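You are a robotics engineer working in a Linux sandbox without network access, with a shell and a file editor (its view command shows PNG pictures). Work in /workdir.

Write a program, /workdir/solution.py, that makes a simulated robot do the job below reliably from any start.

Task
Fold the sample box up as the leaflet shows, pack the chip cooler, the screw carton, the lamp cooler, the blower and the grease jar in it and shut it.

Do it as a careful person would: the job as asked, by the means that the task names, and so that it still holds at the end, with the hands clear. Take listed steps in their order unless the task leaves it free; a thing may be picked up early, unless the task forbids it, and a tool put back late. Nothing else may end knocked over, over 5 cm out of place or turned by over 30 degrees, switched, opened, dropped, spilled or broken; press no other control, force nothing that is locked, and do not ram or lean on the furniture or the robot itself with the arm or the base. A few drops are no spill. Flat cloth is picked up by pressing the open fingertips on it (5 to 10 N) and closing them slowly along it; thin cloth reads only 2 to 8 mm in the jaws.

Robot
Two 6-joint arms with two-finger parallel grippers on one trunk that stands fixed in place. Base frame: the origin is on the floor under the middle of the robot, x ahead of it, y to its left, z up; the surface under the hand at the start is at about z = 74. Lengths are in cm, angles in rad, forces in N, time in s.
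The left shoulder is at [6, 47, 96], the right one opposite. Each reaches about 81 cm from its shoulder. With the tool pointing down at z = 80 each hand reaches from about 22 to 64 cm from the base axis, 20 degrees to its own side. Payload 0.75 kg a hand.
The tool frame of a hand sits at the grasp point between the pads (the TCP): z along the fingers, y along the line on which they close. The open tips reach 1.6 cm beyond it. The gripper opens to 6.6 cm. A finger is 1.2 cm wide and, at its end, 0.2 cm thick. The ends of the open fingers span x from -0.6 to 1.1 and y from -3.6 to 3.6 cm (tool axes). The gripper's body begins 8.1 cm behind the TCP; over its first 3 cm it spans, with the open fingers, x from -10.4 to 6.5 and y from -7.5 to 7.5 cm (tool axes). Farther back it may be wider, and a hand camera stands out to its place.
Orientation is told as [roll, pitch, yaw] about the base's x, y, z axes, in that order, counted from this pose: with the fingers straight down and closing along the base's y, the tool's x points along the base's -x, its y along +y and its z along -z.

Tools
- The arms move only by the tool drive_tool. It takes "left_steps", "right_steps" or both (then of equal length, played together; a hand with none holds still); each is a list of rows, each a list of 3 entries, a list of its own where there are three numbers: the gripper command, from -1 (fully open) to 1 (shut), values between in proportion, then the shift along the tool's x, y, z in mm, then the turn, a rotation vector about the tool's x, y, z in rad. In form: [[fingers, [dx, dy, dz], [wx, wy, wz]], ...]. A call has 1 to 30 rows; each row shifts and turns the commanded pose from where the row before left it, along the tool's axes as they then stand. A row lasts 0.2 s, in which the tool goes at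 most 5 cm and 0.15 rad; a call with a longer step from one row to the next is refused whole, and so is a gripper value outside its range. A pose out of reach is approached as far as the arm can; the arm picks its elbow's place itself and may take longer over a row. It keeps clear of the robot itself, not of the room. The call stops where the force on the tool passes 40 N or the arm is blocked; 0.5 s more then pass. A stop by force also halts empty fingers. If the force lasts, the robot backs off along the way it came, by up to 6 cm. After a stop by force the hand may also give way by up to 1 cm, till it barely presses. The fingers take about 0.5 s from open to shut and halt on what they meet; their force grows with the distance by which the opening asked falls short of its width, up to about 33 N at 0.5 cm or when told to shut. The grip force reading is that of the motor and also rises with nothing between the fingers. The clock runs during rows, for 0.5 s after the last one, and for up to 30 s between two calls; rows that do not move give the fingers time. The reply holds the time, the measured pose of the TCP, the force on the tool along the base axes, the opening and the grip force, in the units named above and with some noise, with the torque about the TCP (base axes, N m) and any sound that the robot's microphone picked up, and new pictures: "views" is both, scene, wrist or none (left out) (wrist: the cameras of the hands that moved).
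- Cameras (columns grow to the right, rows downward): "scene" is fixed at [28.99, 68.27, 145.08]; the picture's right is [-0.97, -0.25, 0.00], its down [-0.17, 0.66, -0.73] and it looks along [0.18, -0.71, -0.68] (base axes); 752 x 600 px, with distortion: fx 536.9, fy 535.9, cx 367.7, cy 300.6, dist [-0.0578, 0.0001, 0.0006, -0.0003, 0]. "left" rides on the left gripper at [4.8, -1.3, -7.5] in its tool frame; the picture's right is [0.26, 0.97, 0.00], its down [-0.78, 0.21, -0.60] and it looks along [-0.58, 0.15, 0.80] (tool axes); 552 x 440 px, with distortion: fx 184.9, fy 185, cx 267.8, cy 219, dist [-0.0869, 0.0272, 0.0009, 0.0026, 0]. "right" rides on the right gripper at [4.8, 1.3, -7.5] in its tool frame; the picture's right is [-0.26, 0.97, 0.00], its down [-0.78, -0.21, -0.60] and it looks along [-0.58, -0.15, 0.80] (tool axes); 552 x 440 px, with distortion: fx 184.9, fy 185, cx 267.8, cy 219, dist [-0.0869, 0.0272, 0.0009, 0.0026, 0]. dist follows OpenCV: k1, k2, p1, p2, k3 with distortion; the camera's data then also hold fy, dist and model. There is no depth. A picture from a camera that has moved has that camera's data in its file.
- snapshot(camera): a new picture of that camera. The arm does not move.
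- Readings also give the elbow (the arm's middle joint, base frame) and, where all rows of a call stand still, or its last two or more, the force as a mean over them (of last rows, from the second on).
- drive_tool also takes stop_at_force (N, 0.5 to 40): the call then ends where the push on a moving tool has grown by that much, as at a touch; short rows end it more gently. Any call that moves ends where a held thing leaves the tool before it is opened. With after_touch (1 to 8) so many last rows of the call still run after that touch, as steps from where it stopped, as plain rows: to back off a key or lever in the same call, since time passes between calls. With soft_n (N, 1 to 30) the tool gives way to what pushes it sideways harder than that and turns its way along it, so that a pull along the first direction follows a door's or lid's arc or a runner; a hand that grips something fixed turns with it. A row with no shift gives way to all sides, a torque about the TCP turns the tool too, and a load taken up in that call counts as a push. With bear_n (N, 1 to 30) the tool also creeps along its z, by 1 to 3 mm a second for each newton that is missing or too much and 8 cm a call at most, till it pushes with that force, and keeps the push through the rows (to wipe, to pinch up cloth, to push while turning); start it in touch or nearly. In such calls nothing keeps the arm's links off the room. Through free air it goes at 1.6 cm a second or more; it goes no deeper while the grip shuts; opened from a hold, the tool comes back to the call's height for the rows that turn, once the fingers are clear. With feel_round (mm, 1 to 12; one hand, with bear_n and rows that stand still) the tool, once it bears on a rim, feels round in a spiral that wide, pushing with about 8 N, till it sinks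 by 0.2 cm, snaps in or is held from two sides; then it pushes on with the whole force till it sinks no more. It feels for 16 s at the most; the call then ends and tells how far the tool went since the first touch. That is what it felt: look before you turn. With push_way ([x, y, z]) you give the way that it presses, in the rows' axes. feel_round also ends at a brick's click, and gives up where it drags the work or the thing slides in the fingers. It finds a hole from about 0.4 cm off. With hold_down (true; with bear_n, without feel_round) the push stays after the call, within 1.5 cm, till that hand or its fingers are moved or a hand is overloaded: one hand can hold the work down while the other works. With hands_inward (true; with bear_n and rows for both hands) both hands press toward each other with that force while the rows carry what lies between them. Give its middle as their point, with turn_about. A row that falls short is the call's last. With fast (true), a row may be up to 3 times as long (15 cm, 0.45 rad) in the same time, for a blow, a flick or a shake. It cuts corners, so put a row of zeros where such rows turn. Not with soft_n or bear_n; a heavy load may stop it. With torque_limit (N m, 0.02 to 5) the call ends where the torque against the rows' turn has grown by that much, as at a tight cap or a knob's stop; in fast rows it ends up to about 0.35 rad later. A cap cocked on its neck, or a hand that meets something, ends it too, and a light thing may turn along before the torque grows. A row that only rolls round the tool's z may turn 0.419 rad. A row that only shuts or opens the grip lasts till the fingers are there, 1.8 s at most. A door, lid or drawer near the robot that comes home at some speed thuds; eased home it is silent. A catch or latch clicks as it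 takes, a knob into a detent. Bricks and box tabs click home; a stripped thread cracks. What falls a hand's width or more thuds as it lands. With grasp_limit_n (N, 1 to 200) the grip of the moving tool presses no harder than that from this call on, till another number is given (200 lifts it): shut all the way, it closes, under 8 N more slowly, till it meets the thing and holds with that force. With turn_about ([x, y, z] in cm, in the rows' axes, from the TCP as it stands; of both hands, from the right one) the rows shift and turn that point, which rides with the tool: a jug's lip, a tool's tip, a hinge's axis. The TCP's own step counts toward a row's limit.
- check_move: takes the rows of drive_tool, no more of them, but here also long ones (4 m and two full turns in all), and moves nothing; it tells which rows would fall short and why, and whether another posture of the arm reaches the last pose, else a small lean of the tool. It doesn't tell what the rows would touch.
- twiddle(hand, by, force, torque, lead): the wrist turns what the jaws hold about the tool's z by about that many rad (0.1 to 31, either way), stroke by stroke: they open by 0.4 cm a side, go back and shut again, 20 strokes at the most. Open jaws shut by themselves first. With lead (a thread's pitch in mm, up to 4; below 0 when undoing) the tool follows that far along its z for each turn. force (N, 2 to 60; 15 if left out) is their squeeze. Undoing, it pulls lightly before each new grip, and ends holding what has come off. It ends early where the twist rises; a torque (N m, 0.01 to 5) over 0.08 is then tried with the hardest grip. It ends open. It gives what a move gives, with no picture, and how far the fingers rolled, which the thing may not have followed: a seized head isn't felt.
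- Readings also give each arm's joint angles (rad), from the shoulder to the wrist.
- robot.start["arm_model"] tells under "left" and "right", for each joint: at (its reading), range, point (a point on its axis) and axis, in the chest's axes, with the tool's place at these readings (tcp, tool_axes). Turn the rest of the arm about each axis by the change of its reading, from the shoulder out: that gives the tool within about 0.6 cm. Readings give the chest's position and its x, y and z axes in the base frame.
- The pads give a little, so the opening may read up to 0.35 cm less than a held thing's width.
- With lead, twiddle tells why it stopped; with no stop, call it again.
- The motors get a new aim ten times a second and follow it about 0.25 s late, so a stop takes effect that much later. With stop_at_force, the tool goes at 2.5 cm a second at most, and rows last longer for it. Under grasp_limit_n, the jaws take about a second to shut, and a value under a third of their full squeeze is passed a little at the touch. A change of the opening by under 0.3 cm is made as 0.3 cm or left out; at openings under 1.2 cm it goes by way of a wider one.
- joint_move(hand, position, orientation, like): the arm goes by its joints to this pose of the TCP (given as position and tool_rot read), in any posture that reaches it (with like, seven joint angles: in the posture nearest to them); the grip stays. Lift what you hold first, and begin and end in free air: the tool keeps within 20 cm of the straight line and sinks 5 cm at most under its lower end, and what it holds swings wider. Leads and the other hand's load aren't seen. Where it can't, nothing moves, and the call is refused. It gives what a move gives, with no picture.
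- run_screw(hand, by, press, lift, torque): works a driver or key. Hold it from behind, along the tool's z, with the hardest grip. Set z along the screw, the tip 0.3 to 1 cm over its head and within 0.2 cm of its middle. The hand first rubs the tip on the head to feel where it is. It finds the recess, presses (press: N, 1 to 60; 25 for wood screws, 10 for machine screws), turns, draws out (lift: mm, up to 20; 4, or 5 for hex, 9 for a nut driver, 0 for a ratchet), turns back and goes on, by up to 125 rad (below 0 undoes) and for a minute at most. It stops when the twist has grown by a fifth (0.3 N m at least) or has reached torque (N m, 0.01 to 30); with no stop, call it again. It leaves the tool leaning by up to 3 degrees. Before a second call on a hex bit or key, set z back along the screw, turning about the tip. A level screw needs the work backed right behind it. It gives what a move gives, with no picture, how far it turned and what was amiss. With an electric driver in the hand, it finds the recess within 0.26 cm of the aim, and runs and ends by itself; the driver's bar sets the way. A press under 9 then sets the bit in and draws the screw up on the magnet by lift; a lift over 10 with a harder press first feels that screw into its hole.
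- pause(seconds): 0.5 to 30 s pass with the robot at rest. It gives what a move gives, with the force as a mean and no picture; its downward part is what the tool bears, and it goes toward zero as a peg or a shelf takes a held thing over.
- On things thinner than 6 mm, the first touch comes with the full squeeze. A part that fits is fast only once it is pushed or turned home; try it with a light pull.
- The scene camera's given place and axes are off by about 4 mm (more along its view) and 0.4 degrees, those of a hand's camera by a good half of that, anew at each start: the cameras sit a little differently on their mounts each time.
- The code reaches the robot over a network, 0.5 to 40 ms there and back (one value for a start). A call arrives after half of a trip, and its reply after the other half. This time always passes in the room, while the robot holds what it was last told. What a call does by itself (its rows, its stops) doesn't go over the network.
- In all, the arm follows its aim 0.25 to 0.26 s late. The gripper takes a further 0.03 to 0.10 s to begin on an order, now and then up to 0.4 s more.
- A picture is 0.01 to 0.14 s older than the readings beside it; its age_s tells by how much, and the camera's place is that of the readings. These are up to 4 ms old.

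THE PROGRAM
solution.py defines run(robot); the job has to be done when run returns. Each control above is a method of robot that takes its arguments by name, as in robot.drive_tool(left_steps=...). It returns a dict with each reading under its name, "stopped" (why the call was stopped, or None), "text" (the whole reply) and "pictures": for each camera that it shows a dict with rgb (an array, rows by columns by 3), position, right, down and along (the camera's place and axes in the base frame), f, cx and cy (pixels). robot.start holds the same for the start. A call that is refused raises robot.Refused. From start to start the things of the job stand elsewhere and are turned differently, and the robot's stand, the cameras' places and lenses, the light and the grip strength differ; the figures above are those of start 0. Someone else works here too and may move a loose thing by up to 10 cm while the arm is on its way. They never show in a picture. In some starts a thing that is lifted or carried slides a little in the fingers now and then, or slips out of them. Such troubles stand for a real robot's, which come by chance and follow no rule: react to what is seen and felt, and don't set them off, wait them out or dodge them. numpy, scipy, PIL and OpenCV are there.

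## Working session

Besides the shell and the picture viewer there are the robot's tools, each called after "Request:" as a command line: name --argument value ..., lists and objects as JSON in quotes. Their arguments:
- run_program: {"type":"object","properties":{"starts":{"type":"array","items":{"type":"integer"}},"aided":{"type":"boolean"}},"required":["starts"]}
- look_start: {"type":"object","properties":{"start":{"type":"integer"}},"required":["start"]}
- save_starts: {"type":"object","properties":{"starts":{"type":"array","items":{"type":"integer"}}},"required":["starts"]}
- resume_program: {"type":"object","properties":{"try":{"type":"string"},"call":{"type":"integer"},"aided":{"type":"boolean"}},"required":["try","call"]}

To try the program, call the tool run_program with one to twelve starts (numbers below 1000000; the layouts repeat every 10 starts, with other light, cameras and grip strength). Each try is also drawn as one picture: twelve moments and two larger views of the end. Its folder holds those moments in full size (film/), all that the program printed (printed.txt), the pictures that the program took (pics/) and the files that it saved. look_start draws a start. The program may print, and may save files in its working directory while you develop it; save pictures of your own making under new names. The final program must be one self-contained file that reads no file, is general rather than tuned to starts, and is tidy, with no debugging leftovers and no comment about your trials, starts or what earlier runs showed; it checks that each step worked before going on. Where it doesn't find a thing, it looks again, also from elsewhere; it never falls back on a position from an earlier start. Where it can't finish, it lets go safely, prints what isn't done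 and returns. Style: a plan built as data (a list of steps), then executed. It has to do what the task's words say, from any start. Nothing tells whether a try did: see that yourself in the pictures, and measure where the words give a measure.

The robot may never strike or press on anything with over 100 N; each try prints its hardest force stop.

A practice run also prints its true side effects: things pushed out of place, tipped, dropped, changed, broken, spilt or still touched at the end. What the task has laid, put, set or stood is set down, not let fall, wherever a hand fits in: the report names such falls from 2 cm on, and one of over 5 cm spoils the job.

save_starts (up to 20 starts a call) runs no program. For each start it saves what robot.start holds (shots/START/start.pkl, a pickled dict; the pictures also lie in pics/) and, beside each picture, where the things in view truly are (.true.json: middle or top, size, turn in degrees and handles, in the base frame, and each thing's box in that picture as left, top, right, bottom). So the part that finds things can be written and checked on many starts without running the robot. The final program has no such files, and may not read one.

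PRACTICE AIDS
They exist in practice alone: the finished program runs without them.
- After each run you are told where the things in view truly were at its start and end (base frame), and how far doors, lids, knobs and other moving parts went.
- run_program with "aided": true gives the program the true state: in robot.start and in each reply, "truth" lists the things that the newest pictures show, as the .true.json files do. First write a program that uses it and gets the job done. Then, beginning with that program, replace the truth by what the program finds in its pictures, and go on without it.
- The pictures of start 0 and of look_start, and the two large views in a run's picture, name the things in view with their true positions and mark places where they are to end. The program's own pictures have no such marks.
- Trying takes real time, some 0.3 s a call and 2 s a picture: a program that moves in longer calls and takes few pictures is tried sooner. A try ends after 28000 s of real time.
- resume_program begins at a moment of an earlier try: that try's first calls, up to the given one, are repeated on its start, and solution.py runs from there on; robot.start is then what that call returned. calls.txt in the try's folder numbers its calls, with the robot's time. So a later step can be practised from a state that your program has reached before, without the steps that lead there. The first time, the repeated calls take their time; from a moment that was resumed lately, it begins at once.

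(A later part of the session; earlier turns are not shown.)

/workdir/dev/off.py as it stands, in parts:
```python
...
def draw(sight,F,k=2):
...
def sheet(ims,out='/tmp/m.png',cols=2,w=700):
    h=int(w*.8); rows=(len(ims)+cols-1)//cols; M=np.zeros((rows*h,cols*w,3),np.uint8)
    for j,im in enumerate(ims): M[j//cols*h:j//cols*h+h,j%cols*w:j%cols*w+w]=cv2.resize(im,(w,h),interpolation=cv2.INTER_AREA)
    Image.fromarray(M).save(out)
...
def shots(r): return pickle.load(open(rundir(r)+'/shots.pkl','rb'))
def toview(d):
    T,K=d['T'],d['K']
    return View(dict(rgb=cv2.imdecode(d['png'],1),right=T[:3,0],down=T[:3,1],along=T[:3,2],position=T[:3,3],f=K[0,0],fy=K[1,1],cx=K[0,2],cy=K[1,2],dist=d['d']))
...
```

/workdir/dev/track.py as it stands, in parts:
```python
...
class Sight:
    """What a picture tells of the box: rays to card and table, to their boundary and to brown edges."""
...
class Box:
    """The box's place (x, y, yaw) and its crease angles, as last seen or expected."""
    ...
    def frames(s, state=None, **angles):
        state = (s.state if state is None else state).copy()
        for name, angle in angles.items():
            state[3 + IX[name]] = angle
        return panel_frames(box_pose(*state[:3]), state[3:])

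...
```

```bash
cd /workdir/dev; W=200 ./n | tail -n +9
```

```text
957 took l tip[-10.2 2.1 1.6] err[-0. 0.1 -0.3] gap0.19 g25.6 F[3. -5. 6.] n89 f83 nF89 fF89 nB82 fB85 F86 R10 I91 [39.7 4.2 -5.] 
962 shut r tip[4.3 -8.3 2.4] err[0.2 0. 0.5] gap0.97 g20.0 F[-9. -12. 8.] n90 f87 nF90 fF89 nB82 fB85 F91 R52 I124 [39.7 4.3 -5.] 
964 == 10 seat_front (42, 1, -15)
966 press 3.7 [0.45 -0.12 -0.88]
981 pressed l tip[-8.2 -8. 5.6] err[-0.2 0.2 -0.2] gap0.0 g20.3 F[-2. -18. 23.] n90 f88 nF90 fF89 nB82 fB85 F91 R69 I109 [41.9 1.8 -14.] 
983 jaws 0 r tip[4. -7.8 1.9] err[-0.1 0.4 -0.] gap1.04 g4.9 F[3. 6. 8.] n88 f88 nF90 fF89 nB82 fB85 F90 R69 I109 [42. 1.6 -15.] 
985 jaws 1.5 r tip[4. -7.8 1.9] err[-0.1 0.5 -0.1] gap1.54 g0.1 F[10. 10. 0.] n88 f88 nF90 fF89 nB82 fB85 F91 R69 I109 [42. 1.6 -15.] 
986 jaws 0 r tip[3.9 -7.8 1.8] err[-0.2 0.5 -0.1] gap0.93 g26.2 F[0. 0. 1.] n88 f88 nF90 fF89 nB82 fB85 F90 R69 I109 [42. 1.6 -15.] 
991 pressed l tip[-8.1 -8. 5.6] err[-0.1 0.2 -0.1] gap0.0 g20.4 F[-1. -21. 22.] n88 f88 nF91 fF89 nB82 fB85 F91 R69 I110 [42. 1.7 -15.] 
992 jaws 0 r tip[4. -7.8 1.8] err[-0.1 0.5 -0.1] gap0.99 g6.4 F[9. 10. 2.] n88 f88 nF91 fF89 nB82 fB85 F90 R69 I110 [42. 1.7 -15.] 
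994 jaws 1.5 r tip[4. -7.8 1.9] err[-0.1 0.4 -0.1] gap1.46 g0.1 F[1. 1. 0.] n88 f88 nF91 fF89 nB82 fB85 F91 R69 I110 [42. 1.7 -15.] 
996 jaws 0 r tip[4. -7.8 1.9] err[-0.1 0.5 -0.1] gap0.89 g25.9 F[9. 10. 2.] n88 f88 nF91 fF89 nB82 fB85 F90 R68 I110 [42. 1.7 -15.] 
999 ODD drive_tool {'heard': 'click, click'}
1000 pressed l tip[-8. -7.3 5.4] err[-0. 0.5 -0.3] gap0.0 g19.9 F[1. -23. 23.] n89 f89 nF90 fF89 nB82 fB85 F91 R79 I100 [42.1 1.7 -15.] 
1004 look#2 564 0.85 [41.9 1.7 -15.2] n89 f89 nF90 fF90 nB83 fB85 F90 R81 I98 | d[-0.2 -0.1 -0.2] n89 f89 nF90 fF89 nB82 fB85 F90 R79 I100
1004 == 11 raise_lid (41, 2, 0)
1004 take ('front', 2, -1, 0) 5.4
1006 look#3 354 0.94 [41.8 1.7 -15.4] n89 f89 nF90 fF90 nB83 fB86 F90 R81 I98 | d[-0.3 -0.1 -0.4] n89 f89 nF90 fF89 nB82 fB85 F90 R79 I100
1010 took r tip[1.9 -8.6 1.6] err[-0.1 -0.2 -0.3] gap0.84 g25.6 F[-1. -2. 4.] n89 f89 nF90 fF89 nB82 fB85 F90 R79 I101 [42. 1.6 -15.] 
1012 lid 1 0.2
1021 look#4 430 0.79 [41.4 2.3 -0.1] n89 f89 nF90 fF90 nB83 fB86 F90 R81 I98 | d[-0.2 0.1 -0.1] n89 f89 nF90 fF90 nB82 fB85 F90 R79 I102
1024 under l tip[-0. 29.7 3.5] err[-0. 0.2 0.3] gap6.0 g0.0 F[10. 0. -7.] n89 f89 nF90 fF90 nB82 fB85 F90 R78 I102 [41.4 2. 0.] 
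1031 up l tip[0.1 4.5 23.8] err[0.1 0.1 0.2] gap6.02 g0.3 F[-13. 16. -6.] n89 f89 nF90 fF90 nB82 fB85 F90 R78 I103 L22 T2 [41.6 2.2 0.] 
1034 look#5 356 0.68 x10 [41.3 2.3 0.1] n89 f89 nF90 fF90 nB82 fB86 F90 R81 I98 K27 L2 T4 | d[-0.3 0.2 0.1] n89 f89 nF90 fF90 nB82 fB85 F90 R76 I104 K24 L22 T1
1040 look#6 312 0.84 [41.4 2.1 0.1] n89 f89 nF90 fF90 nB82 fB86 F90 R81 I98 K26 L3 T1 | d[-0.2 -0.1 0.1] n89 f89 nF90 fF90 nB82 fB85 F90 R76 I104 K24 L22 T1
1045 under l tip[-0. 29.6 3.4] err[-0. 0.1 0.3] gap6.0 g0.0 F[11. 1. -8.] n89 f89 nF90 fF90 nB82 fB85 F90 R76 I104 K24 L7 T1 [41.4 1.9 0.] 
1051 up l tip[0.2 4.4 23.5] err[0.2 -0. -0.1] gap5.99 g0.1 F[-14. 16. -7.] n89 f89 nF90 fF90 nB82 fB85 F90 R76 I104 K90 L21 T1 [41.6 2.2 0.] 
1054 look#7 336 0.68 x10 [41.3 2.2 -0.1] n89 f89 nF90 fF90 nB82 fB86 F90 R81 I98 K29 L9 T2 | d[-0.3 0. -0.1] n89 f89 nF90 fF90 nB82 fB85 F90 R76 I104 K31 L7 T1
1061 look#8 182 0.74 x10 [41.3 2.1 -0.3] n89 f89 nF90 fF90 nB81 fB86 F90 R81 I98 K29 L8 | d[-0.3 -0.1 -0.3] n89 f89 nF90 fF90 nB83 fB85 F90 R76 I104 K31 L7 T1
1067 under l tip[-0.1 29.6 3.4] err[-0.1 0.1 0.2] gap6.0 g0.0 F[9. 1. -7.] n89 f89 nF90 fF90 nB83 fB85 F90 R76 I104 K31 L7 T1 [41.3 1.9 0.] 
1074 up l tip[-0. 4.5 23.7] err[-0. 0.1 0.1] gap5.99 g0.0 F[-9. 11. -4.] n89 f89 nF90 fF90 nB83 fB85 F90 R76 I104 K90 L21 T1 [41.4 2.1 0.] 
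1077 look#9 298 0.66 x10 [41.2 2.5 0.1] n89 f89 nF90 fF90 nB82 fB86 F90 R81 I98 K45 L-6 T6 | d[-0.2 0.4 0.1] n89 f89 nF90 fF90 nB83 fB85 F90 R76 I105 K34 L7 T1
1077 == 12 fold_flap near_wing 84
1077 flap near_wing True -1 0.0
1083 look#10 243 0.52 x10 [41.2 2.2 -0.2] n89 f89 nF90 fF90 nB83 fB86 F90 R81 I98 K42 L-4 T6 | d[-0.2 0. -0.2] n89 f89 nF90 fF90 nB83 fB85 F90 R76 I105 K34 L7 T1
1090 pinched l tip[-12.3 22.4 11.4] err[-0. 0. 0.1] gap0.21 g25.6 F[-7. 3. 2.] n89 f89 nF90 fF90 nB83 fB85 F90 R76 I105 K34 L6 T1 [41.4 2.2 0.] 
1095 turned l tip[-9.4 21. 13.] err[-0.4 0.2 -0.2] gap0.21 g25.8 F[-13. 4. 2.] n89 f89 nF90 fF90 nB83 fB85 F90 R76 I105 K34 L4 nW102 T-21 [41.4 2.1 0.] 
1101 look#11 365 0.69 x10 [41.2 2.2 0.3] n89 f89 nF90 fF90 nB83 fB86 F90 R81 I98 K39 L1 nW52 T-7 | d[-0.2 0.1 0.3] n89 f89 nF90 fF90 nB83 fB85 F90 R76 I105 K36 L4 nW52 T-7
1101 flap near_wing False -1 0.0
1109 look#12 250 0.58 x10 [41.2 2. 0.] n89 f89 nF90 fF90 nB82 fB86 F90 R81 I98 K37 L2 nW51 T-3 | d[-0.3 -0.2 0.] n89 f89 nF90 fF90 nB83 fB85 F90 R76 I105 K36 L4 nW52 T-7
1115 square l tip[-10.9 22.4 11.4] err[-0.3 0.1 0.1] gap5.3 g0.1 F[-12. 2. 4.] n89 f89 nF90 fF90 nB83 fB85 F90 R76 I105 K36 L9 nW83 T-7 [41.6 2.2 -1.] 
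1119 squeezed l tip[-8.3 22.7 11.3] err[-0.2 0.3 0.1] gap0.0 g20.6 F[-13. 4. 5.] n89 f89 nF90 fF90 nB83 fB85 F90 R76 I105 K36 L12 nW84 T-7 [42.5 2. -5.] 
1120 squeezed l tip[-8.2 22.7 11.3] err[-0.2 0.2 0.1] gap0.0 g20.5 F[-11. 4. 5.] n89 f89 nF90 fF90 nB83 fB85 F90 R76 I105 K36 L12 nW85 T-7 [42.5 2. -5.] 
1124 look#13 258 0.67 x10 [41.9 2. -3.] n89 f89 nF90 fF90 nB82 fB86 F90 R81 I98 K37 L6 nW51 T-6 | d[-0.2 -0.1 -0.] n89 f89 nF90 fF90 nB83 fB85 F90 R76 I105 K36 L8 nW52 T-7
1124 flap near_wing False -1 0.0
1130 look#14 252 0.66 x10 [41.8 2. -2.8] n89 f89 nF90 fF90 nB82 fB86 F90 R81 I98 K37 L6 nW50 T-4 | d[-0.3 -0.1 0.2] n89 f89 nF90 fF90 nB83 fB85 F90 R76 I105 K36 L8 nW52 T-7
1137 square l tip[-11. 21.9 12.] err[-0.4 0.2 0.1] gap5.28 g0.3 F[-13. 3. 3.] n89 f89 nF90 fF90 nB83 fB85 F90 R76 I105 K36 L9 nW86 T-7 [42.1 2.1 -3.] 
1140 squeezed l tip[-8.3 22.2 12.] err[-0.2 0.4 0.1] gap0.29 g26.2 F[-14. 9. 7.] n89 f89 nF90 fF90 nB83 fB85 F90 R76 I105 K36 L12 nW128 T-6 [42.9 1.9 -7.] 
1142 squeezed l tip[-8.3 22.2 12.] err[-0.2 0.4 0.1] gap0.27 g25.9 F[-12. 9. 8.] n89 f89 nF90 fF90 nB83 fB85 F90 R76 I105 K36 L11 nW130 T-6 [43. 1.9 -7.] 
1146 look#15 230 0.62 x10 [41.9 2. -3.1] n89 f89 nF90 fF90 nB82 fB85 F90 R81 I98 K37 L6 nW70 T-3 | d[-0.3 -0.1 -0.1] n89 f89 nF90 fF90 nB83 fB85 F90 R76 I105 K36 L8 nW71 T-6
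1146 flap near_wing False -1 0.0
1152 look#16 236 0.63 x10 [41.8 1.9 -2.6] n89 f89 nF90 fF90 nB82 fB85 F90 R81 I98 K36 L6 nW71 T-3 | d[-0.3 -0.2 0.4] n89 f89 nF90 fF90 nB83 fB85 F90 R76 I105 K36 L8 nW71 T-6
1157 square l tip[-10.9 22. 11.8] err[-0.2 0.1 0.] gap5.28 g0.2 F[-12. 2. 4.] n89 f89 nF90 fF90 nB83 fB85 F90 R76 I105 K36 L8 nW93 T-6 [42. 2.1 -3.] 
1161 squeezed l tip[-8.4 22.4 11.7] err[-0.3 0.5 -0.] gap0.23 g25.9 F[-14. 8. 6.] n89 f89 nF90 fF90 nB83 fB85 F90 R76 I105 K36 L2 nW157 T-6 [42.8 1.9 -6.] 
1162 squeezed l tip[-8.4 22.4 11.7] err[-0.3 0.5 -0.] gap0.21 g26.5 F[-12. 8. 5.] n89 f89 nF90 fF90 nB83 fB85 F90 R76 I105 K36 L2 nW158 T-6 [42.8 1.9 -6.] 
1167 look#17 255 0.68 x10 [41.9 2. -3.] n89 f89 nF90 fF90 nB81 fB85 F90 R81 I98 K36 L5 nW86 T-4 | d[-0.3 -0.1 0.] n89 f89 nF90 fF90 nB83 fB85 F90 R75 I105 K36 L6 nW89 T-6
```

```bash
cd /workdir/dev; cat > show.py <<'E'
from off import *
S=shots(sys.argv[1]); ims=[]
for k in sys.argv[2:]:
    d=S[int(k)]; b=Box(d['state'][:3]); b.state=d['state']
    ims+=[draw(Sight(toview(v)),b.frames()) for v in d['views']]
sheet(ims)
E
python show.py 064 10 17
```

```text
(no output)
```

View /tmp/m.png

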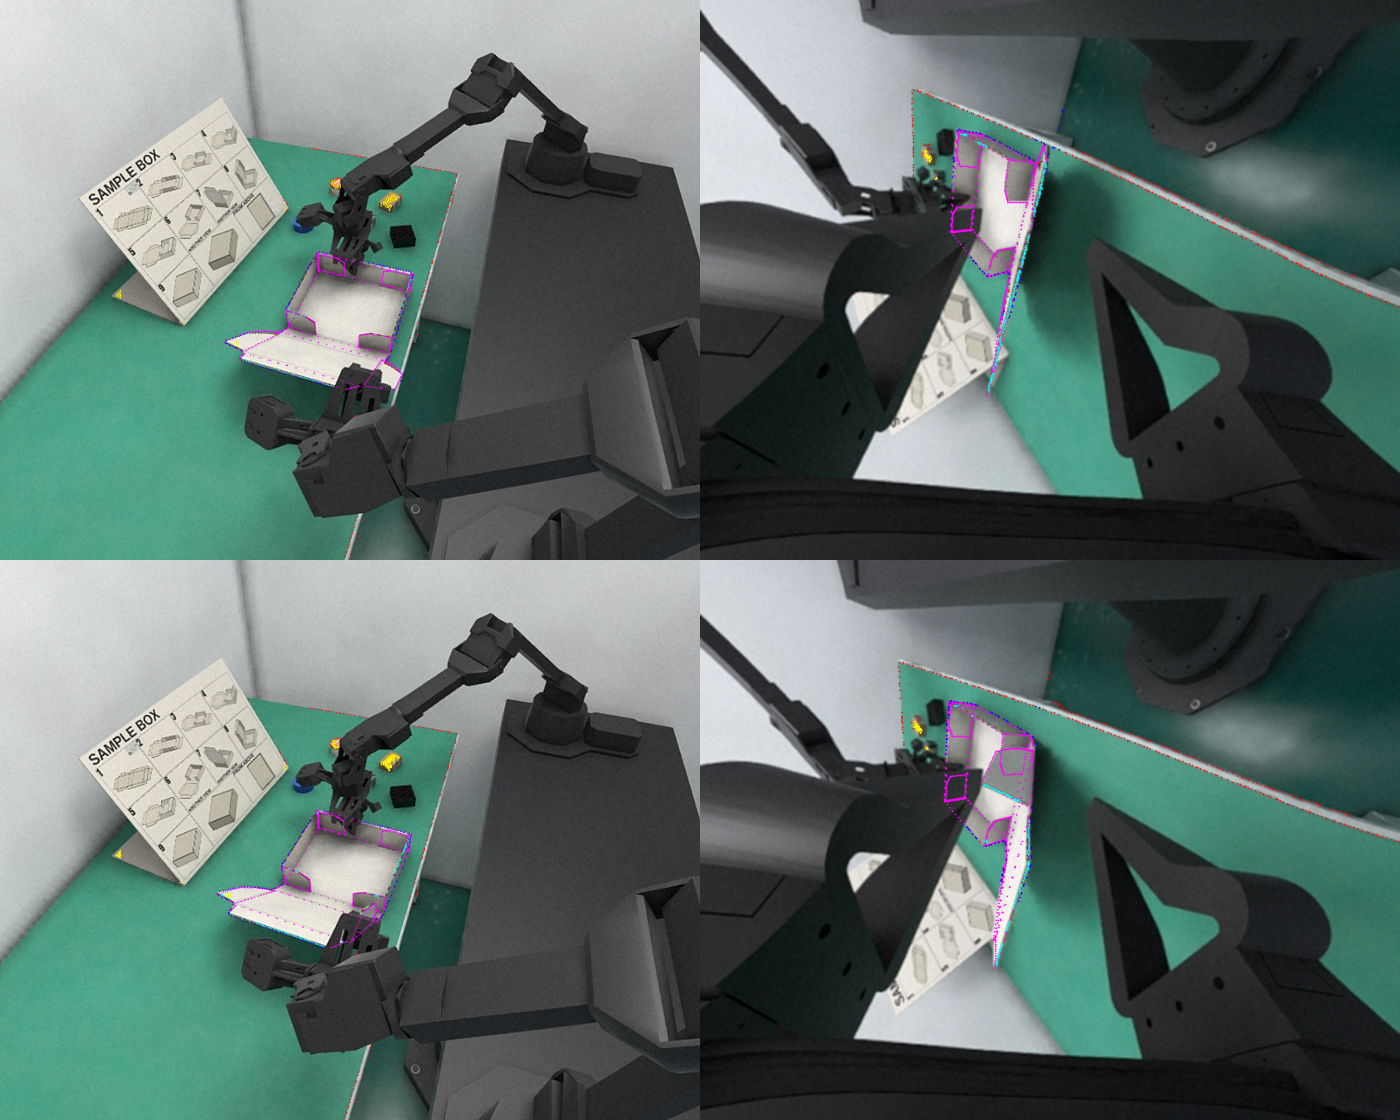

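```bash
cd /workdir/dev; ls; wc -l *.py; cat parts.txt; cat mk.py; ls ../runs | tail -5
```

```text
an13.py
an14.py
an15.py
an16.py
an17.py
arm.py
base.py
cam.py
dbg.py
dry.py
fold.py
job.py
kin.py
lid.py
mk.py
model.py
mont.py
n
off.py
old
parts.txt
plan.py
room.py
see.py
show.py
track.py
walls.py
    9 an13.py
   13 an14.py
   15 an15.py
    7 an16.py
   10 an17.py
  169 arm.py
   81 base.py
   29 cam.py
   67 dbg.py
   19 dry.py
  183 fold.py
  112 job.py
   63 kin.py
  107 lid.py
   13 mk.py
   96 model.py
   13 mont.py
   29 off.py
   22 plan.py
  110 room.py
  150 see.py
    6 show.py
  154 track.py
  216 walls.py
 1693 total
base kin cam model arm see track room job fold walls lid plan
#!/usr/bin/env python3
"""mk.py [until] [run step] [-v]: builds the dev solution, optionally resuming from a checkpoint"""
import sys,pickle,base64,zlib,glob,os
os.chdir(os.path.dirname(os.path.abspath(__file__)))
a=[x for x in sys.argv[1:] if x!='-v']; blob=None
if len(a)>1:
    d=glob.glob(f'../runs/{a[1]}*')[0]; raw=open(f'{d}/ck{a[2]}.pkl','rb').read(); t=pickle.loads(raw)['time']; blob=base64.b64encode(zlib.compress(raw)).decode()
    c=[l.split() for l in open(d+'/calls.txt') if l[0].isdigit()]
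    print('resume',os.path.basename(d),[' '.join(l) for l in c if abs(float(l[1])-t)<.06],t)
parts=[f for f in open('parts.txt').read().split()]
src='\n\n'.join(open(p+'.py').read() for p in parts+['dbg'])
open('../solution.py','w').write(src+f"\nUNTIL={a[0] if a else 99}\nVERBOSE={'-v' in sys.argv}\nBLOB={blob!r}\n")
compile(open('../solution.py').read(),'s','exec')
060_start1
061_start1
062_start1
063_start1
064_start1
```

```bash
cd /workdir/dev; cat base.py kin.py cam.py model.py arm.py
```

```text
import math
import re
import numpy as np
import cv2
from scipy.ndimage import map_coordinates
from scipy.optimize import least_squares
from scipy.spatial.distance import cdist
from scipy.spatial.transform import Rotation as Rot

R0 = np.diag([-1.0, 1.0, -1.0])
HANDS = ('left', 'right')
rad = math.radians


def unit(v):
    v = np.asarray(v, float)
    return v / np.linalg.norm(v)


def rotv(v):
    return Rot.from_rotvec(np.asarray(v, float)).as_matrix()


def logr(R):
    return Rot.from_matrix(R).as_rotvec()


def pose(R, p):
    T = np.eye(4)
    T[:3, :3] = R
    T[:3, 3] = p
    return T


def inv(T):
    return pose(T[:3, :3].T, -T[:3, :3].T @ T[:3, 3])


def xf(T, p):
    return np.asarray(p, float) @ T[:3, :3].T + T[:3, 3]


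def frame(z, y):
    z = unit(z)
    y = np.asarray(y, float)
    y = unit(y - z * (y @ z))
    return np.column_stack([np.cross(y, z), y, z])


def read_pose(r, h):
    return pose(Rot.from_euler('xyz', r[h + '_tool_rot']).as_matrix() @ R0, r[h + '_position'])


def blend(A, B, t):
    return pose(A[:3, :3] @ rotv(t * logr(A[:3, :3].T @ B[:3, :3])), A[:3, 3] * (1 - t) + B[:3, 3] * t)


def row(g, A, B):
    D = inv(A) @ B
    return [float(g), [float(v) for v in D[:3, 3] * 10], [float(v) for v in logr(D[:3, :3])]]


def nudge(x):
    """A small pose from six numbers: rotation vector, then shift."""
    return pose(rotv(x[:3]), x[3:])


def unnudge(T):
    return np.r_[logr(T[:3, :3]), T[:3, 3]]


def moved(T, shift):
    return pose(T[:3, :3], T[:3, 3] + shift)


def raised(T, h):
    return moved(T, [0, 0, h])


def backed(T, d):
    return T @ pose(np.eye(3), [0, 0, -d])
def rz(a):
    c, s = math.cos(a), math.sin(a)
    return np.array([[c, -s, 0], [s, c, 0], [0, 0, 1.0]])


def ry(a):
    c, s = math.cos(a), math.sin(a)
    return np.array([[c, 0, s], [0, 1.0, 0], [-s, 0, c]])


def wrap(a):
    return (a + math.pi) % (2 * math.pi) - math.pi


class Chain:
    """Kinematics of one arm: waist, shoulder, elbow, forearm roll, wrist pitch, wrist roll."""
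    CRANK = 0.196

    def __init__(s, start, hand):
        m = start['arm_model'][hand]
        P = np.array(m['point'])
        s.S = P[1] + [0, 0, round(start['chest position'][2], 1)]
        s.L = [np.linalg.norm(P[3] - P[1]), np.linalg.norm(P[5] - P[3]), np.linalg.norm(np.array(m['tcp']) - P[5])]
        k = math.copysign(1, m['axis'][0][2])
        s.sign = np.array([k, 1, 1, k, 1, k])
        s.range = np.sort(np.delete(np.array(m['range']), 2, 0) * s.sign[:, None], 1)

    def read(s, angles):
        return np.delete(np.array(angles), 2) * s.sign

    def links(s, q):
        Z = rz(q[0])
        E = s.S + Z @ ry(q[1] + s.CRANK)[:, 2] * s.L[0]
        F = Z @ ry(q[1] + q[2])
        W = E + F[:, 2] * s.L[1]
        G = F @ rz(q[3])
        R = G @ ry(q[4]) @ rz(q[5])
        return E, W, pose(R, W + R[:, 2] * s.L[2]), np.array([[0, 0, 1], Z[:, 1], Z[:, 1], F[:, 2], G[:, 1], R[:, 2]])

    def fk(s, q):
        return s.links(q)[2]

    def jacobian(s, q):
        E, W, T, A = s.links(q)
        return np.vstack([np.cross(A, T[:3, 3] - np.array([s.S, s.S, E, W, W, W])).T, A.T])

    def ik(s, T, near=None):
        """Joint angles for a tool pose, and by how much (cm) it lies beyond the arm's reach."""
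        w = T[:3, 3] - T[:3, 2] * s.L[2] - s.S
        az, r, d = math.atan2(w[1], w[0]), math.hypot(w[0], w[1]), np.linalg.norm(w)
        over = d - (s.L[0] + s.L[1])
        d = min(d, s.L[0] + s.L[1] - 1e-3)
        a = math.atan2(r, w[2])
        a1 = a - math.acos(np.clip((s.L[0] ** 2 + d * d - s.L[1] ** 2) / (2 * s.L[0] * d), -1, 1))
        a2 = a + math.acos(np.clip((s.L[1] ** 2 + d * d - s.L[0] ** 2) / (2 * s.L[1] * d), -1, 1))
        M = (rz(az) @ ry(a2)).T @ T[:3, :3]
        p, r1, r2 = math.acos(np.clip(M[2, 2], -1, 1)), math.atan2(M[1, 2], M[0, 2]), math.atan2(M[2, 1], -M[2, 0])
        q = np.array([az, a1 - s.CRANK, a2 - a1 + s.CRANK, r1, p, r2])
        if near is not None:
            alt = q * [1, 1, 1, 1, -1, 1] + [0, 0, 0, math.pi, 0, math.pi]
            both = [near + wrap(c - near) for c in (q, alt)]
            q = min(both, key=lambda c: np.abs(c - near).sum())
        return q, over
class Cam:
    def __init__(s, p):
        s.rgb = p.get('rgb')
        R = np.column_stack([p['right'], p['down'], p['along']])
        u, _, vt = np.linalg.svd(R)
        s.T = pose(u @ vt, p['position'])
        s.K = np.array([[p['f'], 0, p['cx']], [0, p.get('fy', p['f']), p['cy']], [0, 0, 1.0]])
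        s.d = np.array(p.get('dist', np.zeros(5)), float)

    def pix(s, Pc):
        z = np.maximum(Pc[..., 2], 1e-3)
        x, y = Pc[..., 0] / z, Pc[..., 1] / z
        r2 = np.minimum(x * x + y * y, 6.0)
        k1, k2, p1, p2, k3 = s.d
        g = 1 + r2 * (k1 + r2 * (k2 + r2 * k3))
        return np.stack([s.K[0, 0] * (x * g + 2 * p1 * x * y + p2 * (r2 + 2 * x * x)) + s.K[0, 2],
                         s.K[1, 1] * (y * g + p1 * (r2 + 2 * y * y) + 2 * p2 * x * y) + s.K[1, 2]], -1)

    def proj(s, P):
        return s.pix(xf(inv(s.T), P))

    def rays(s, uv):
        uv = np.asarray(uv, float).reshape(-1, 1, 2)
        n = cv2.undistortPointsIter(uv, s.K, s.d, None, None, (3, 30, 1e-7)).reshape(-1, 2)
        return np.c_[n, np.ones(len(n))] @ s.T[:3, :3].T

    def on_plane(s, uv, z):
        d = s.rays(uv)
        return s.T[:3, 3] + d * ((z - s.T[2, 3]) / d[:, 2])[:, None]
TABLE = 74.0
CARD = 0.28
HX, HY, WALL = 10.15, 8.65, 5.12


def mirrored(pts):
    return [(-x, y) for x, y in pts]


def whole(pts):
    return pts + mirrored(pts)[::-1]


SIDE = [(HX, -8.33), (15.27, -8.33), (15.27, 8.33), (HX, 8.33)]
EAR = [(10.45, 8.33), (15.08, 8.33), (15.08, 12.4), (14.2, 14.2), (10.45, 14.2)]
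FRONT_EAR = [(10.45, -8.33), (15.08, -8.33), (15.08, -12.5), (14.2, -14.35), (10.45, -14.35)]
WING = [(9.65, 14.35), (10.9, 14.7), (12.2, 15.8), (13.97, 19.0), (13.97, 27.7), (9.65, 29.48)]
# name: (parent, a point on the crease, the way the panel runs from it, outline on the flat blank)
PANELS = {
    'base': (None, None, None, whole([(HX, -HY), (HX, HY)])),
    'near': ('base', (-HX, 0), (-1, 0), mirrored(SIDE)),
    'far': ('base', (HX, 0), (1, 0), SIDE),
    'near_front': ('near', (0, -8.33), (0, -1), mirrored(FRONT_EAR)),
    'far_front': ('far', (0, -8.33), (0, -1), FRONT_EAR),
    'near_back': ('near', (0, 8.33), (0, 1), mirrored(EAR)),
    'far_back': ('far', (0, 8.33), (0, 1), EAR),
    'front': ('base', (0, -HY), (0, -1), whole([(10.22, -13.77), (10.22, -HY)])),
    'rim': ('front', (0, -13.77), (0, -1), whole([(9.9, -14.44), (9.9, -13.77)])),
    'inner': ('rim', (0, -14.44), (0, -1), whole([(9.75, -19.42), (9.75, -14.44)])),
    'back': ('base', (0, HY), (0, 1), whole([(HX, HY), (HX, 13.77)])),
    'lid': ('back', (0, 13.77), (0, 1), whole([(9.65, 13.77), (9.65, 30.05)])),
    'near_wing': ('lid', (-9.65, 0), (-1, 0), mirrored(WING)),
    'far_wing': ('lid', (9.65, 0), (1, 0), WING),
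    'tuck': ('lid', (0, 30.05), (0, 1), whole([(9.15, 30.05), (8.0, 34.35)])),
}
NAMES = list(PANELS)
IX = {n: i for i, n in enumerate(NAMES)}
SLOT = [(3.8, -8.2), (7.4, -8.2), (7.4, -7.78), (3.8, -7.78)]


def outline(name):
    P = np.array(PANELS[name][3], float)
    Q = np.roll(P, -1, 0)
    return P if np.sum(P[:, 0] * Q[:, 1] - P[:, 1] * Q[:, 0]) > 0 else P[::-1]


OUTLINES = [outline(n) for n in NAMES]


def panel_frames(B, q):
    """Where each panel's flat coordinates lie, for base pose B and crease angles q (degrees)."""
    F = [B]
    for i, n in enumerate(NAMES[1:], 1):
        parent, p, d, _ = PANELS[n]
        a = rad(q[i])
        c, s = math.cos(a), math.sin(a)
        u, w = np.array([d[0], d[1], 0.0]), np.array([0, 0, 1.0])
        R = np.eye(3) + (c - 1) * (np.outer(u, u) + np.outer(w, w)) + s * (np.outer(w, u) - np.outer(u, w))
        p = np.array([p[0], p[1], 0.0])
        F.append(F[IX[parent]] @ pose(R, p - R @ p))
    return np.array(F)


def edge_samples(gap=0.6):
    """Points on the cut edges (kind 0) and creases (kind 1): panel, x, y, outward x, y, kind."""
    out = []
    for i, P in enumerate(OUTLINES):
        for a, b in zip(P, np.roll(P, -1, 0)):
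            L = np.linalg.norm(b - a)
            t = (b - a) / L
            n = np.array([t[1], -t[0]])
            k = max(1, int(L / gap))
            for f in (np.arange(k) + 0.5) / k:
                p = a + f * (b - a)
                other = [j for j, Q in enumerate(OUTLINES) if j != i and within(Q, (p + 0.03 * n)[None])[0]]
                if NAMES[i] == 'inner' and n[1] < -0.9 and 3.95 < abs(p[0]) < 7.3:
                    p = p + 0.3 * n
                out.append([i, *p, *n, other[0] if other else -1])
    for sx in (1, -1):
        for x in np.arange(4.05, 7.2, 0.5):
            out += [[0, sx * x, SLOT[0][1], 0, 1, -1], [0, sx * x, SLOT[2][1], 0, -1, -1]]
        out += [[0, sx * SLOT[0][0], -7.97, sx, 0, -1], [0, sx * SLOT[1][0], -7.97, -sx, 0, -1]]
    return np.array(out)


def within(P, pts, margin=0.0):
    E = np.roll(P, -1, 0) - P
    N = np.c_[E[:, 1], -E[:, 0]] / np.linalg.norm(E, axis=1)[:, None]
    return np.all(pts @ N.T - np.sum(N * P, 1) < margin, axis=1)


EDGES = edge_samples()


def box_pose(x, y, yaw):
    return pose(rotv([0, 0, rad(yaw)]), [x, y, TABLE + CARD / 2])
TIP = np.array([0.38, 0.0, 1.6])
OPEN = 6.6


class Arm:
    """One arm: follows paths given for its true pose, allowing for sag, friction and calibration."""
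    SAG = np.array([0, 5.1, 2.4, 2.4, 2.8, 0]) * 1e-3
    DRAG = np.array([2.7, 6.8, 2.5, 4.0, 3.5, 3.0]) * 1e-3
    STIFF = np.array([45.0, 250, 220, 10, 37, 10])
    LOAD_DRAG = np.array([0, 2.7, 2.8, 0, 2.0, 0]) * 1e-3

    def __init__(s, start, hand):
        s.hand, s.chain = hand, Chain(start, hand)
        s.side = 1 if s.chain.S[1] > 0 else -1
        s.offsets, s.shift, s.mount = np.zeros(6), np.zeros(3), np.eye(4)
        s.width, s.push, s.finger = OPEN, np.zeros(3), 0
        s.bias, s.unsure = np.zeros((2, 6)), True
        s.update(start)
        s.cmd, s.q_aim, s.way = s.read.copy(), s.q.copy(), np.zeros(6)

    def update(s, r):
        s.read = read_pose(r, s.hand)
        s.q = s.chain.ik(s.read, s.chain.read(r[s.hand + '_joint angles']))[0]
        s.gap, s.force = r[s.hand + '_grip_width'], np.array(r[s.hand + '_force'])

    def true(s, q):
        T = s.chain.fk(q + s.offsets)
        T[:3, 3] += s.shift
        return T

    def joints(s, T, near):
        q, over = s.chain.ik(pose(T[:3, :3], T[:3, 3] - s.shift), near)
        return q - s.offsets, over

    @property
    def now(s):
        return s.true(s.q)

    @property
    def aim(s):
        return s.true(s.q_aim)

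    def weight(s, q):
        E, W, T, A = s.chain.links(q)
        u, f, z = (E - s.chain.S) / s.chain.L[0], (W - E) / s.chain.L[1], T[:3, 2] - 0.4 * T[:3, 0]
        arms = np.array([z, 3.7 * u + 2.1 * f + z, 2.1 * f + z, z, z, z])
        return np.sum(A * np.cross(arms, [0, 0, -1.0]), 1)

    def lag(s, q, way):
        g = s.weight(q)
        learnt = s.bias[0] * (1 + way) / 2 + s.bias[1] * (1 - way) / 2
        return s.SAG * g - way * (s.DRAG + s.LOAD_DRAG * np.abs(g)) + learnt

    def give(s, q, F, gap):
        """How far the joints give under a force at the fingertip that touches."""
        J, tip = s.chain.jacobian(q), s.chain.fk(q)[:3, :3] @ (TIP + [0, s.finger * gap / 2, 0])
        return (J[:3].T @ F + J[3:].T @ np.cross(tip, F)) / 100 / s.STIFF

    def pressing(s, T, F):
        """The pose to aim at so that the shut fingertips, held up at T, press with force F."""
        q = s.joints(T, None)[0]
        return s.true(q + s.give(q, np.array(F, float), 0))

    def rows(s, poses, widths, pushes):
        out, at = [], s.q_aim
        for T, w, F in zip(poses, widths, pushes):
            q, _ = s.joints(T, s.q_aim)
            moved = np.abs(q - at) > 0.0015
            s.way = np.where(moved, np.sign(q - at), s.way)
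            at = np.where(moved, q, at)
            relief = 1 - np.array([0, 0.5, 0, 0, 0, 0]) * min(1.0, -F[2] / 12)
            C = s.chain.fk(q - s.lag(q, s.way * relief) + s.give(q, F, w or s.gap))
            out.append((float(np.clip(1 - 2 * w / OPEN, -1, 1)), C))
            s.q_aim, s.width, s.push = q, w, F
        return out

    def learn(s):
        miss = np.clip(s.q - s.q_aim, -0.012, 0.012)
        s.bias[0] += 0.15 * miss * (s.way > 0) * [1, 1, 1, 0, 1, 0]
        s.bias[1] += 0.15 * miss * (s.way < 0) * [1, 1, 1, 0, 1, 0]


def span(A, B, speed, turn=None):
    """Rows needed from A to B at this speed (cm a row)."""
    D = inv(A) @ B
    return max(np.linalg.norm(D[:3, 3]) / speed, np.linalg.norm(logr(D[:3, :3])) / (turn or min(0.11, 0.08 * speed)))


class Rig:
    def __init__(s, robot):
        s.robot, s.last = robot, robot.start
        s.arms = {h: Arm(robot.start, h) for h in HANDS}
        s.left, s.right = s.arms['left'], s.arms['right']
        s.clicks = 0

    def move(s, paths, speed=2.0, width=None, push=None, free=False, views=None, rest=0, laden=False, **options):
        """Takes one or both hands through their lists of poses (of equal length) together."""
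        paths = {a: [a.aim] + list(p if isinstance(p, list) else [p]) for a, p in paths.items()}
        count, times = len(next(iter(paths.values()))), []
        for k in range(count - 1):
            n = max(1, math.ceil(max(span(p[k], p[k + 1], speed) for p in paths.values()) - 1e-6))
            times += [(k, (i + 1) / n) for i in range(n)]
        goals, shares = {}, np.minimum(1, np.arange(1, len(times) + rest + 1) / len(times))
        times += times[-1:] * rest
        for a, p in paths.items():
            w = [a.width] + list(width) if np.ndim(width) else [a.width if width is None else width] * count
            F = np.asarray((push or {}).get(a, a.push), float)
            goals[a] = a.rows([blend(p[k], p[k + 1], t) for k, t in times], [w[k] + t * (w[k + 1] - w[k]) for k, t in times],
                              [a.push + t * (F - a.push) for t in shares])
        r = s.play(goals, views, laden, options)
        if free and not r['stopped']:
            for a in paths:
                a.learn()
        return r

    def play(s, goals, views, laden, options):
        """Sends each hand's (grip, commanded pose) goals as rows; only a laden hand heeds a thing leaving its jaws."""
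        done, total = 0, len(next(iter(goals.values())))
        for call in range(total + 3):
            steps, at, index = {a: [] for a in goals}, {a: a.cmd for a in goals}, []
            for k in range(done, total):
                n = math.ceil(max(span(at[a], g[k][1], 4.9, 0.147) for a, g in goals.items()) + 1e-9)
                if len(index) + n > 30:
                    break
                for a, g in goals.items():
                    way = [blend(at[a], g[k][1], i / n) for i in range(n + 1)]
                    steps[a] += [row(g[k][0], A, B) for A, B in zip(way, way[1:])]
                    at[a] = way[-1]
                index += [k] * n
            done = index[-1] + 1
            r = s.take(s.robot.drive_tool(**{a.hand + '_steps': rows for a, rows in steps.items()}, **options,
                                          **({'views': views} if views and done == total else {})))
            short = [a for a in goals if any(k.startswith(a.hand + ' hand out of reach') for k in r)]
            for a in goals:
                a.cmd = a.read.copy() if r['stopped'] else at[a]
            if r['stopped'] and 'left the tool' in r['stopped'] and not laden:
                done = index[int(re.search(r'row (\d+)', r['stopped'])[1]) - 1]
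            elif r['stopped'] or short:
                for a in goals:
                    a.q_aim, a.way, a.push, a.width, a.unsure = a.q.copy(), np.zeros(6), np.zeros(3), a.gap, True
                for a in short:
                    s.settle(a)
                return dict(r, stopped=r['stopped'] or 'out of reach')
            if done == total:
                break
        return r

    def settle(s, a):
        """Pins down the commanded pose, which the readings only trail."""
        e = Rot.from_matrix(a.read[:3, :3] @ R0).as_euler('xyz')
        a.cmd = a.read.copy()
        s.take(s.robot.joint_move(hand=a.hand, position=[float(v) for v in a.cmd[:3, 3]], orientation=[float(v) for v in e]))
        a.q_aim, a.way, a.push, a.unsure = a.q.copy(), np.zeros(6), np.zeros(3), False

    def take(s, r):
        s.last = r
        for a in s.arms.values():
            a.update(r)
        s.clicks += r.get('heard', '').count('click')
        return r


def tip_pose(R, p, tip=TIP):
    return pose(R, np.asarray(p, float) - R @ tip)


def lean(az, tilt):
    az, tilt = rad(az), rad(tilt)
    return np.array([math.sin(tilt) * math.cos(az), math.sin(tilt) * math.sin(az), -math.cos(tilt)])
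```

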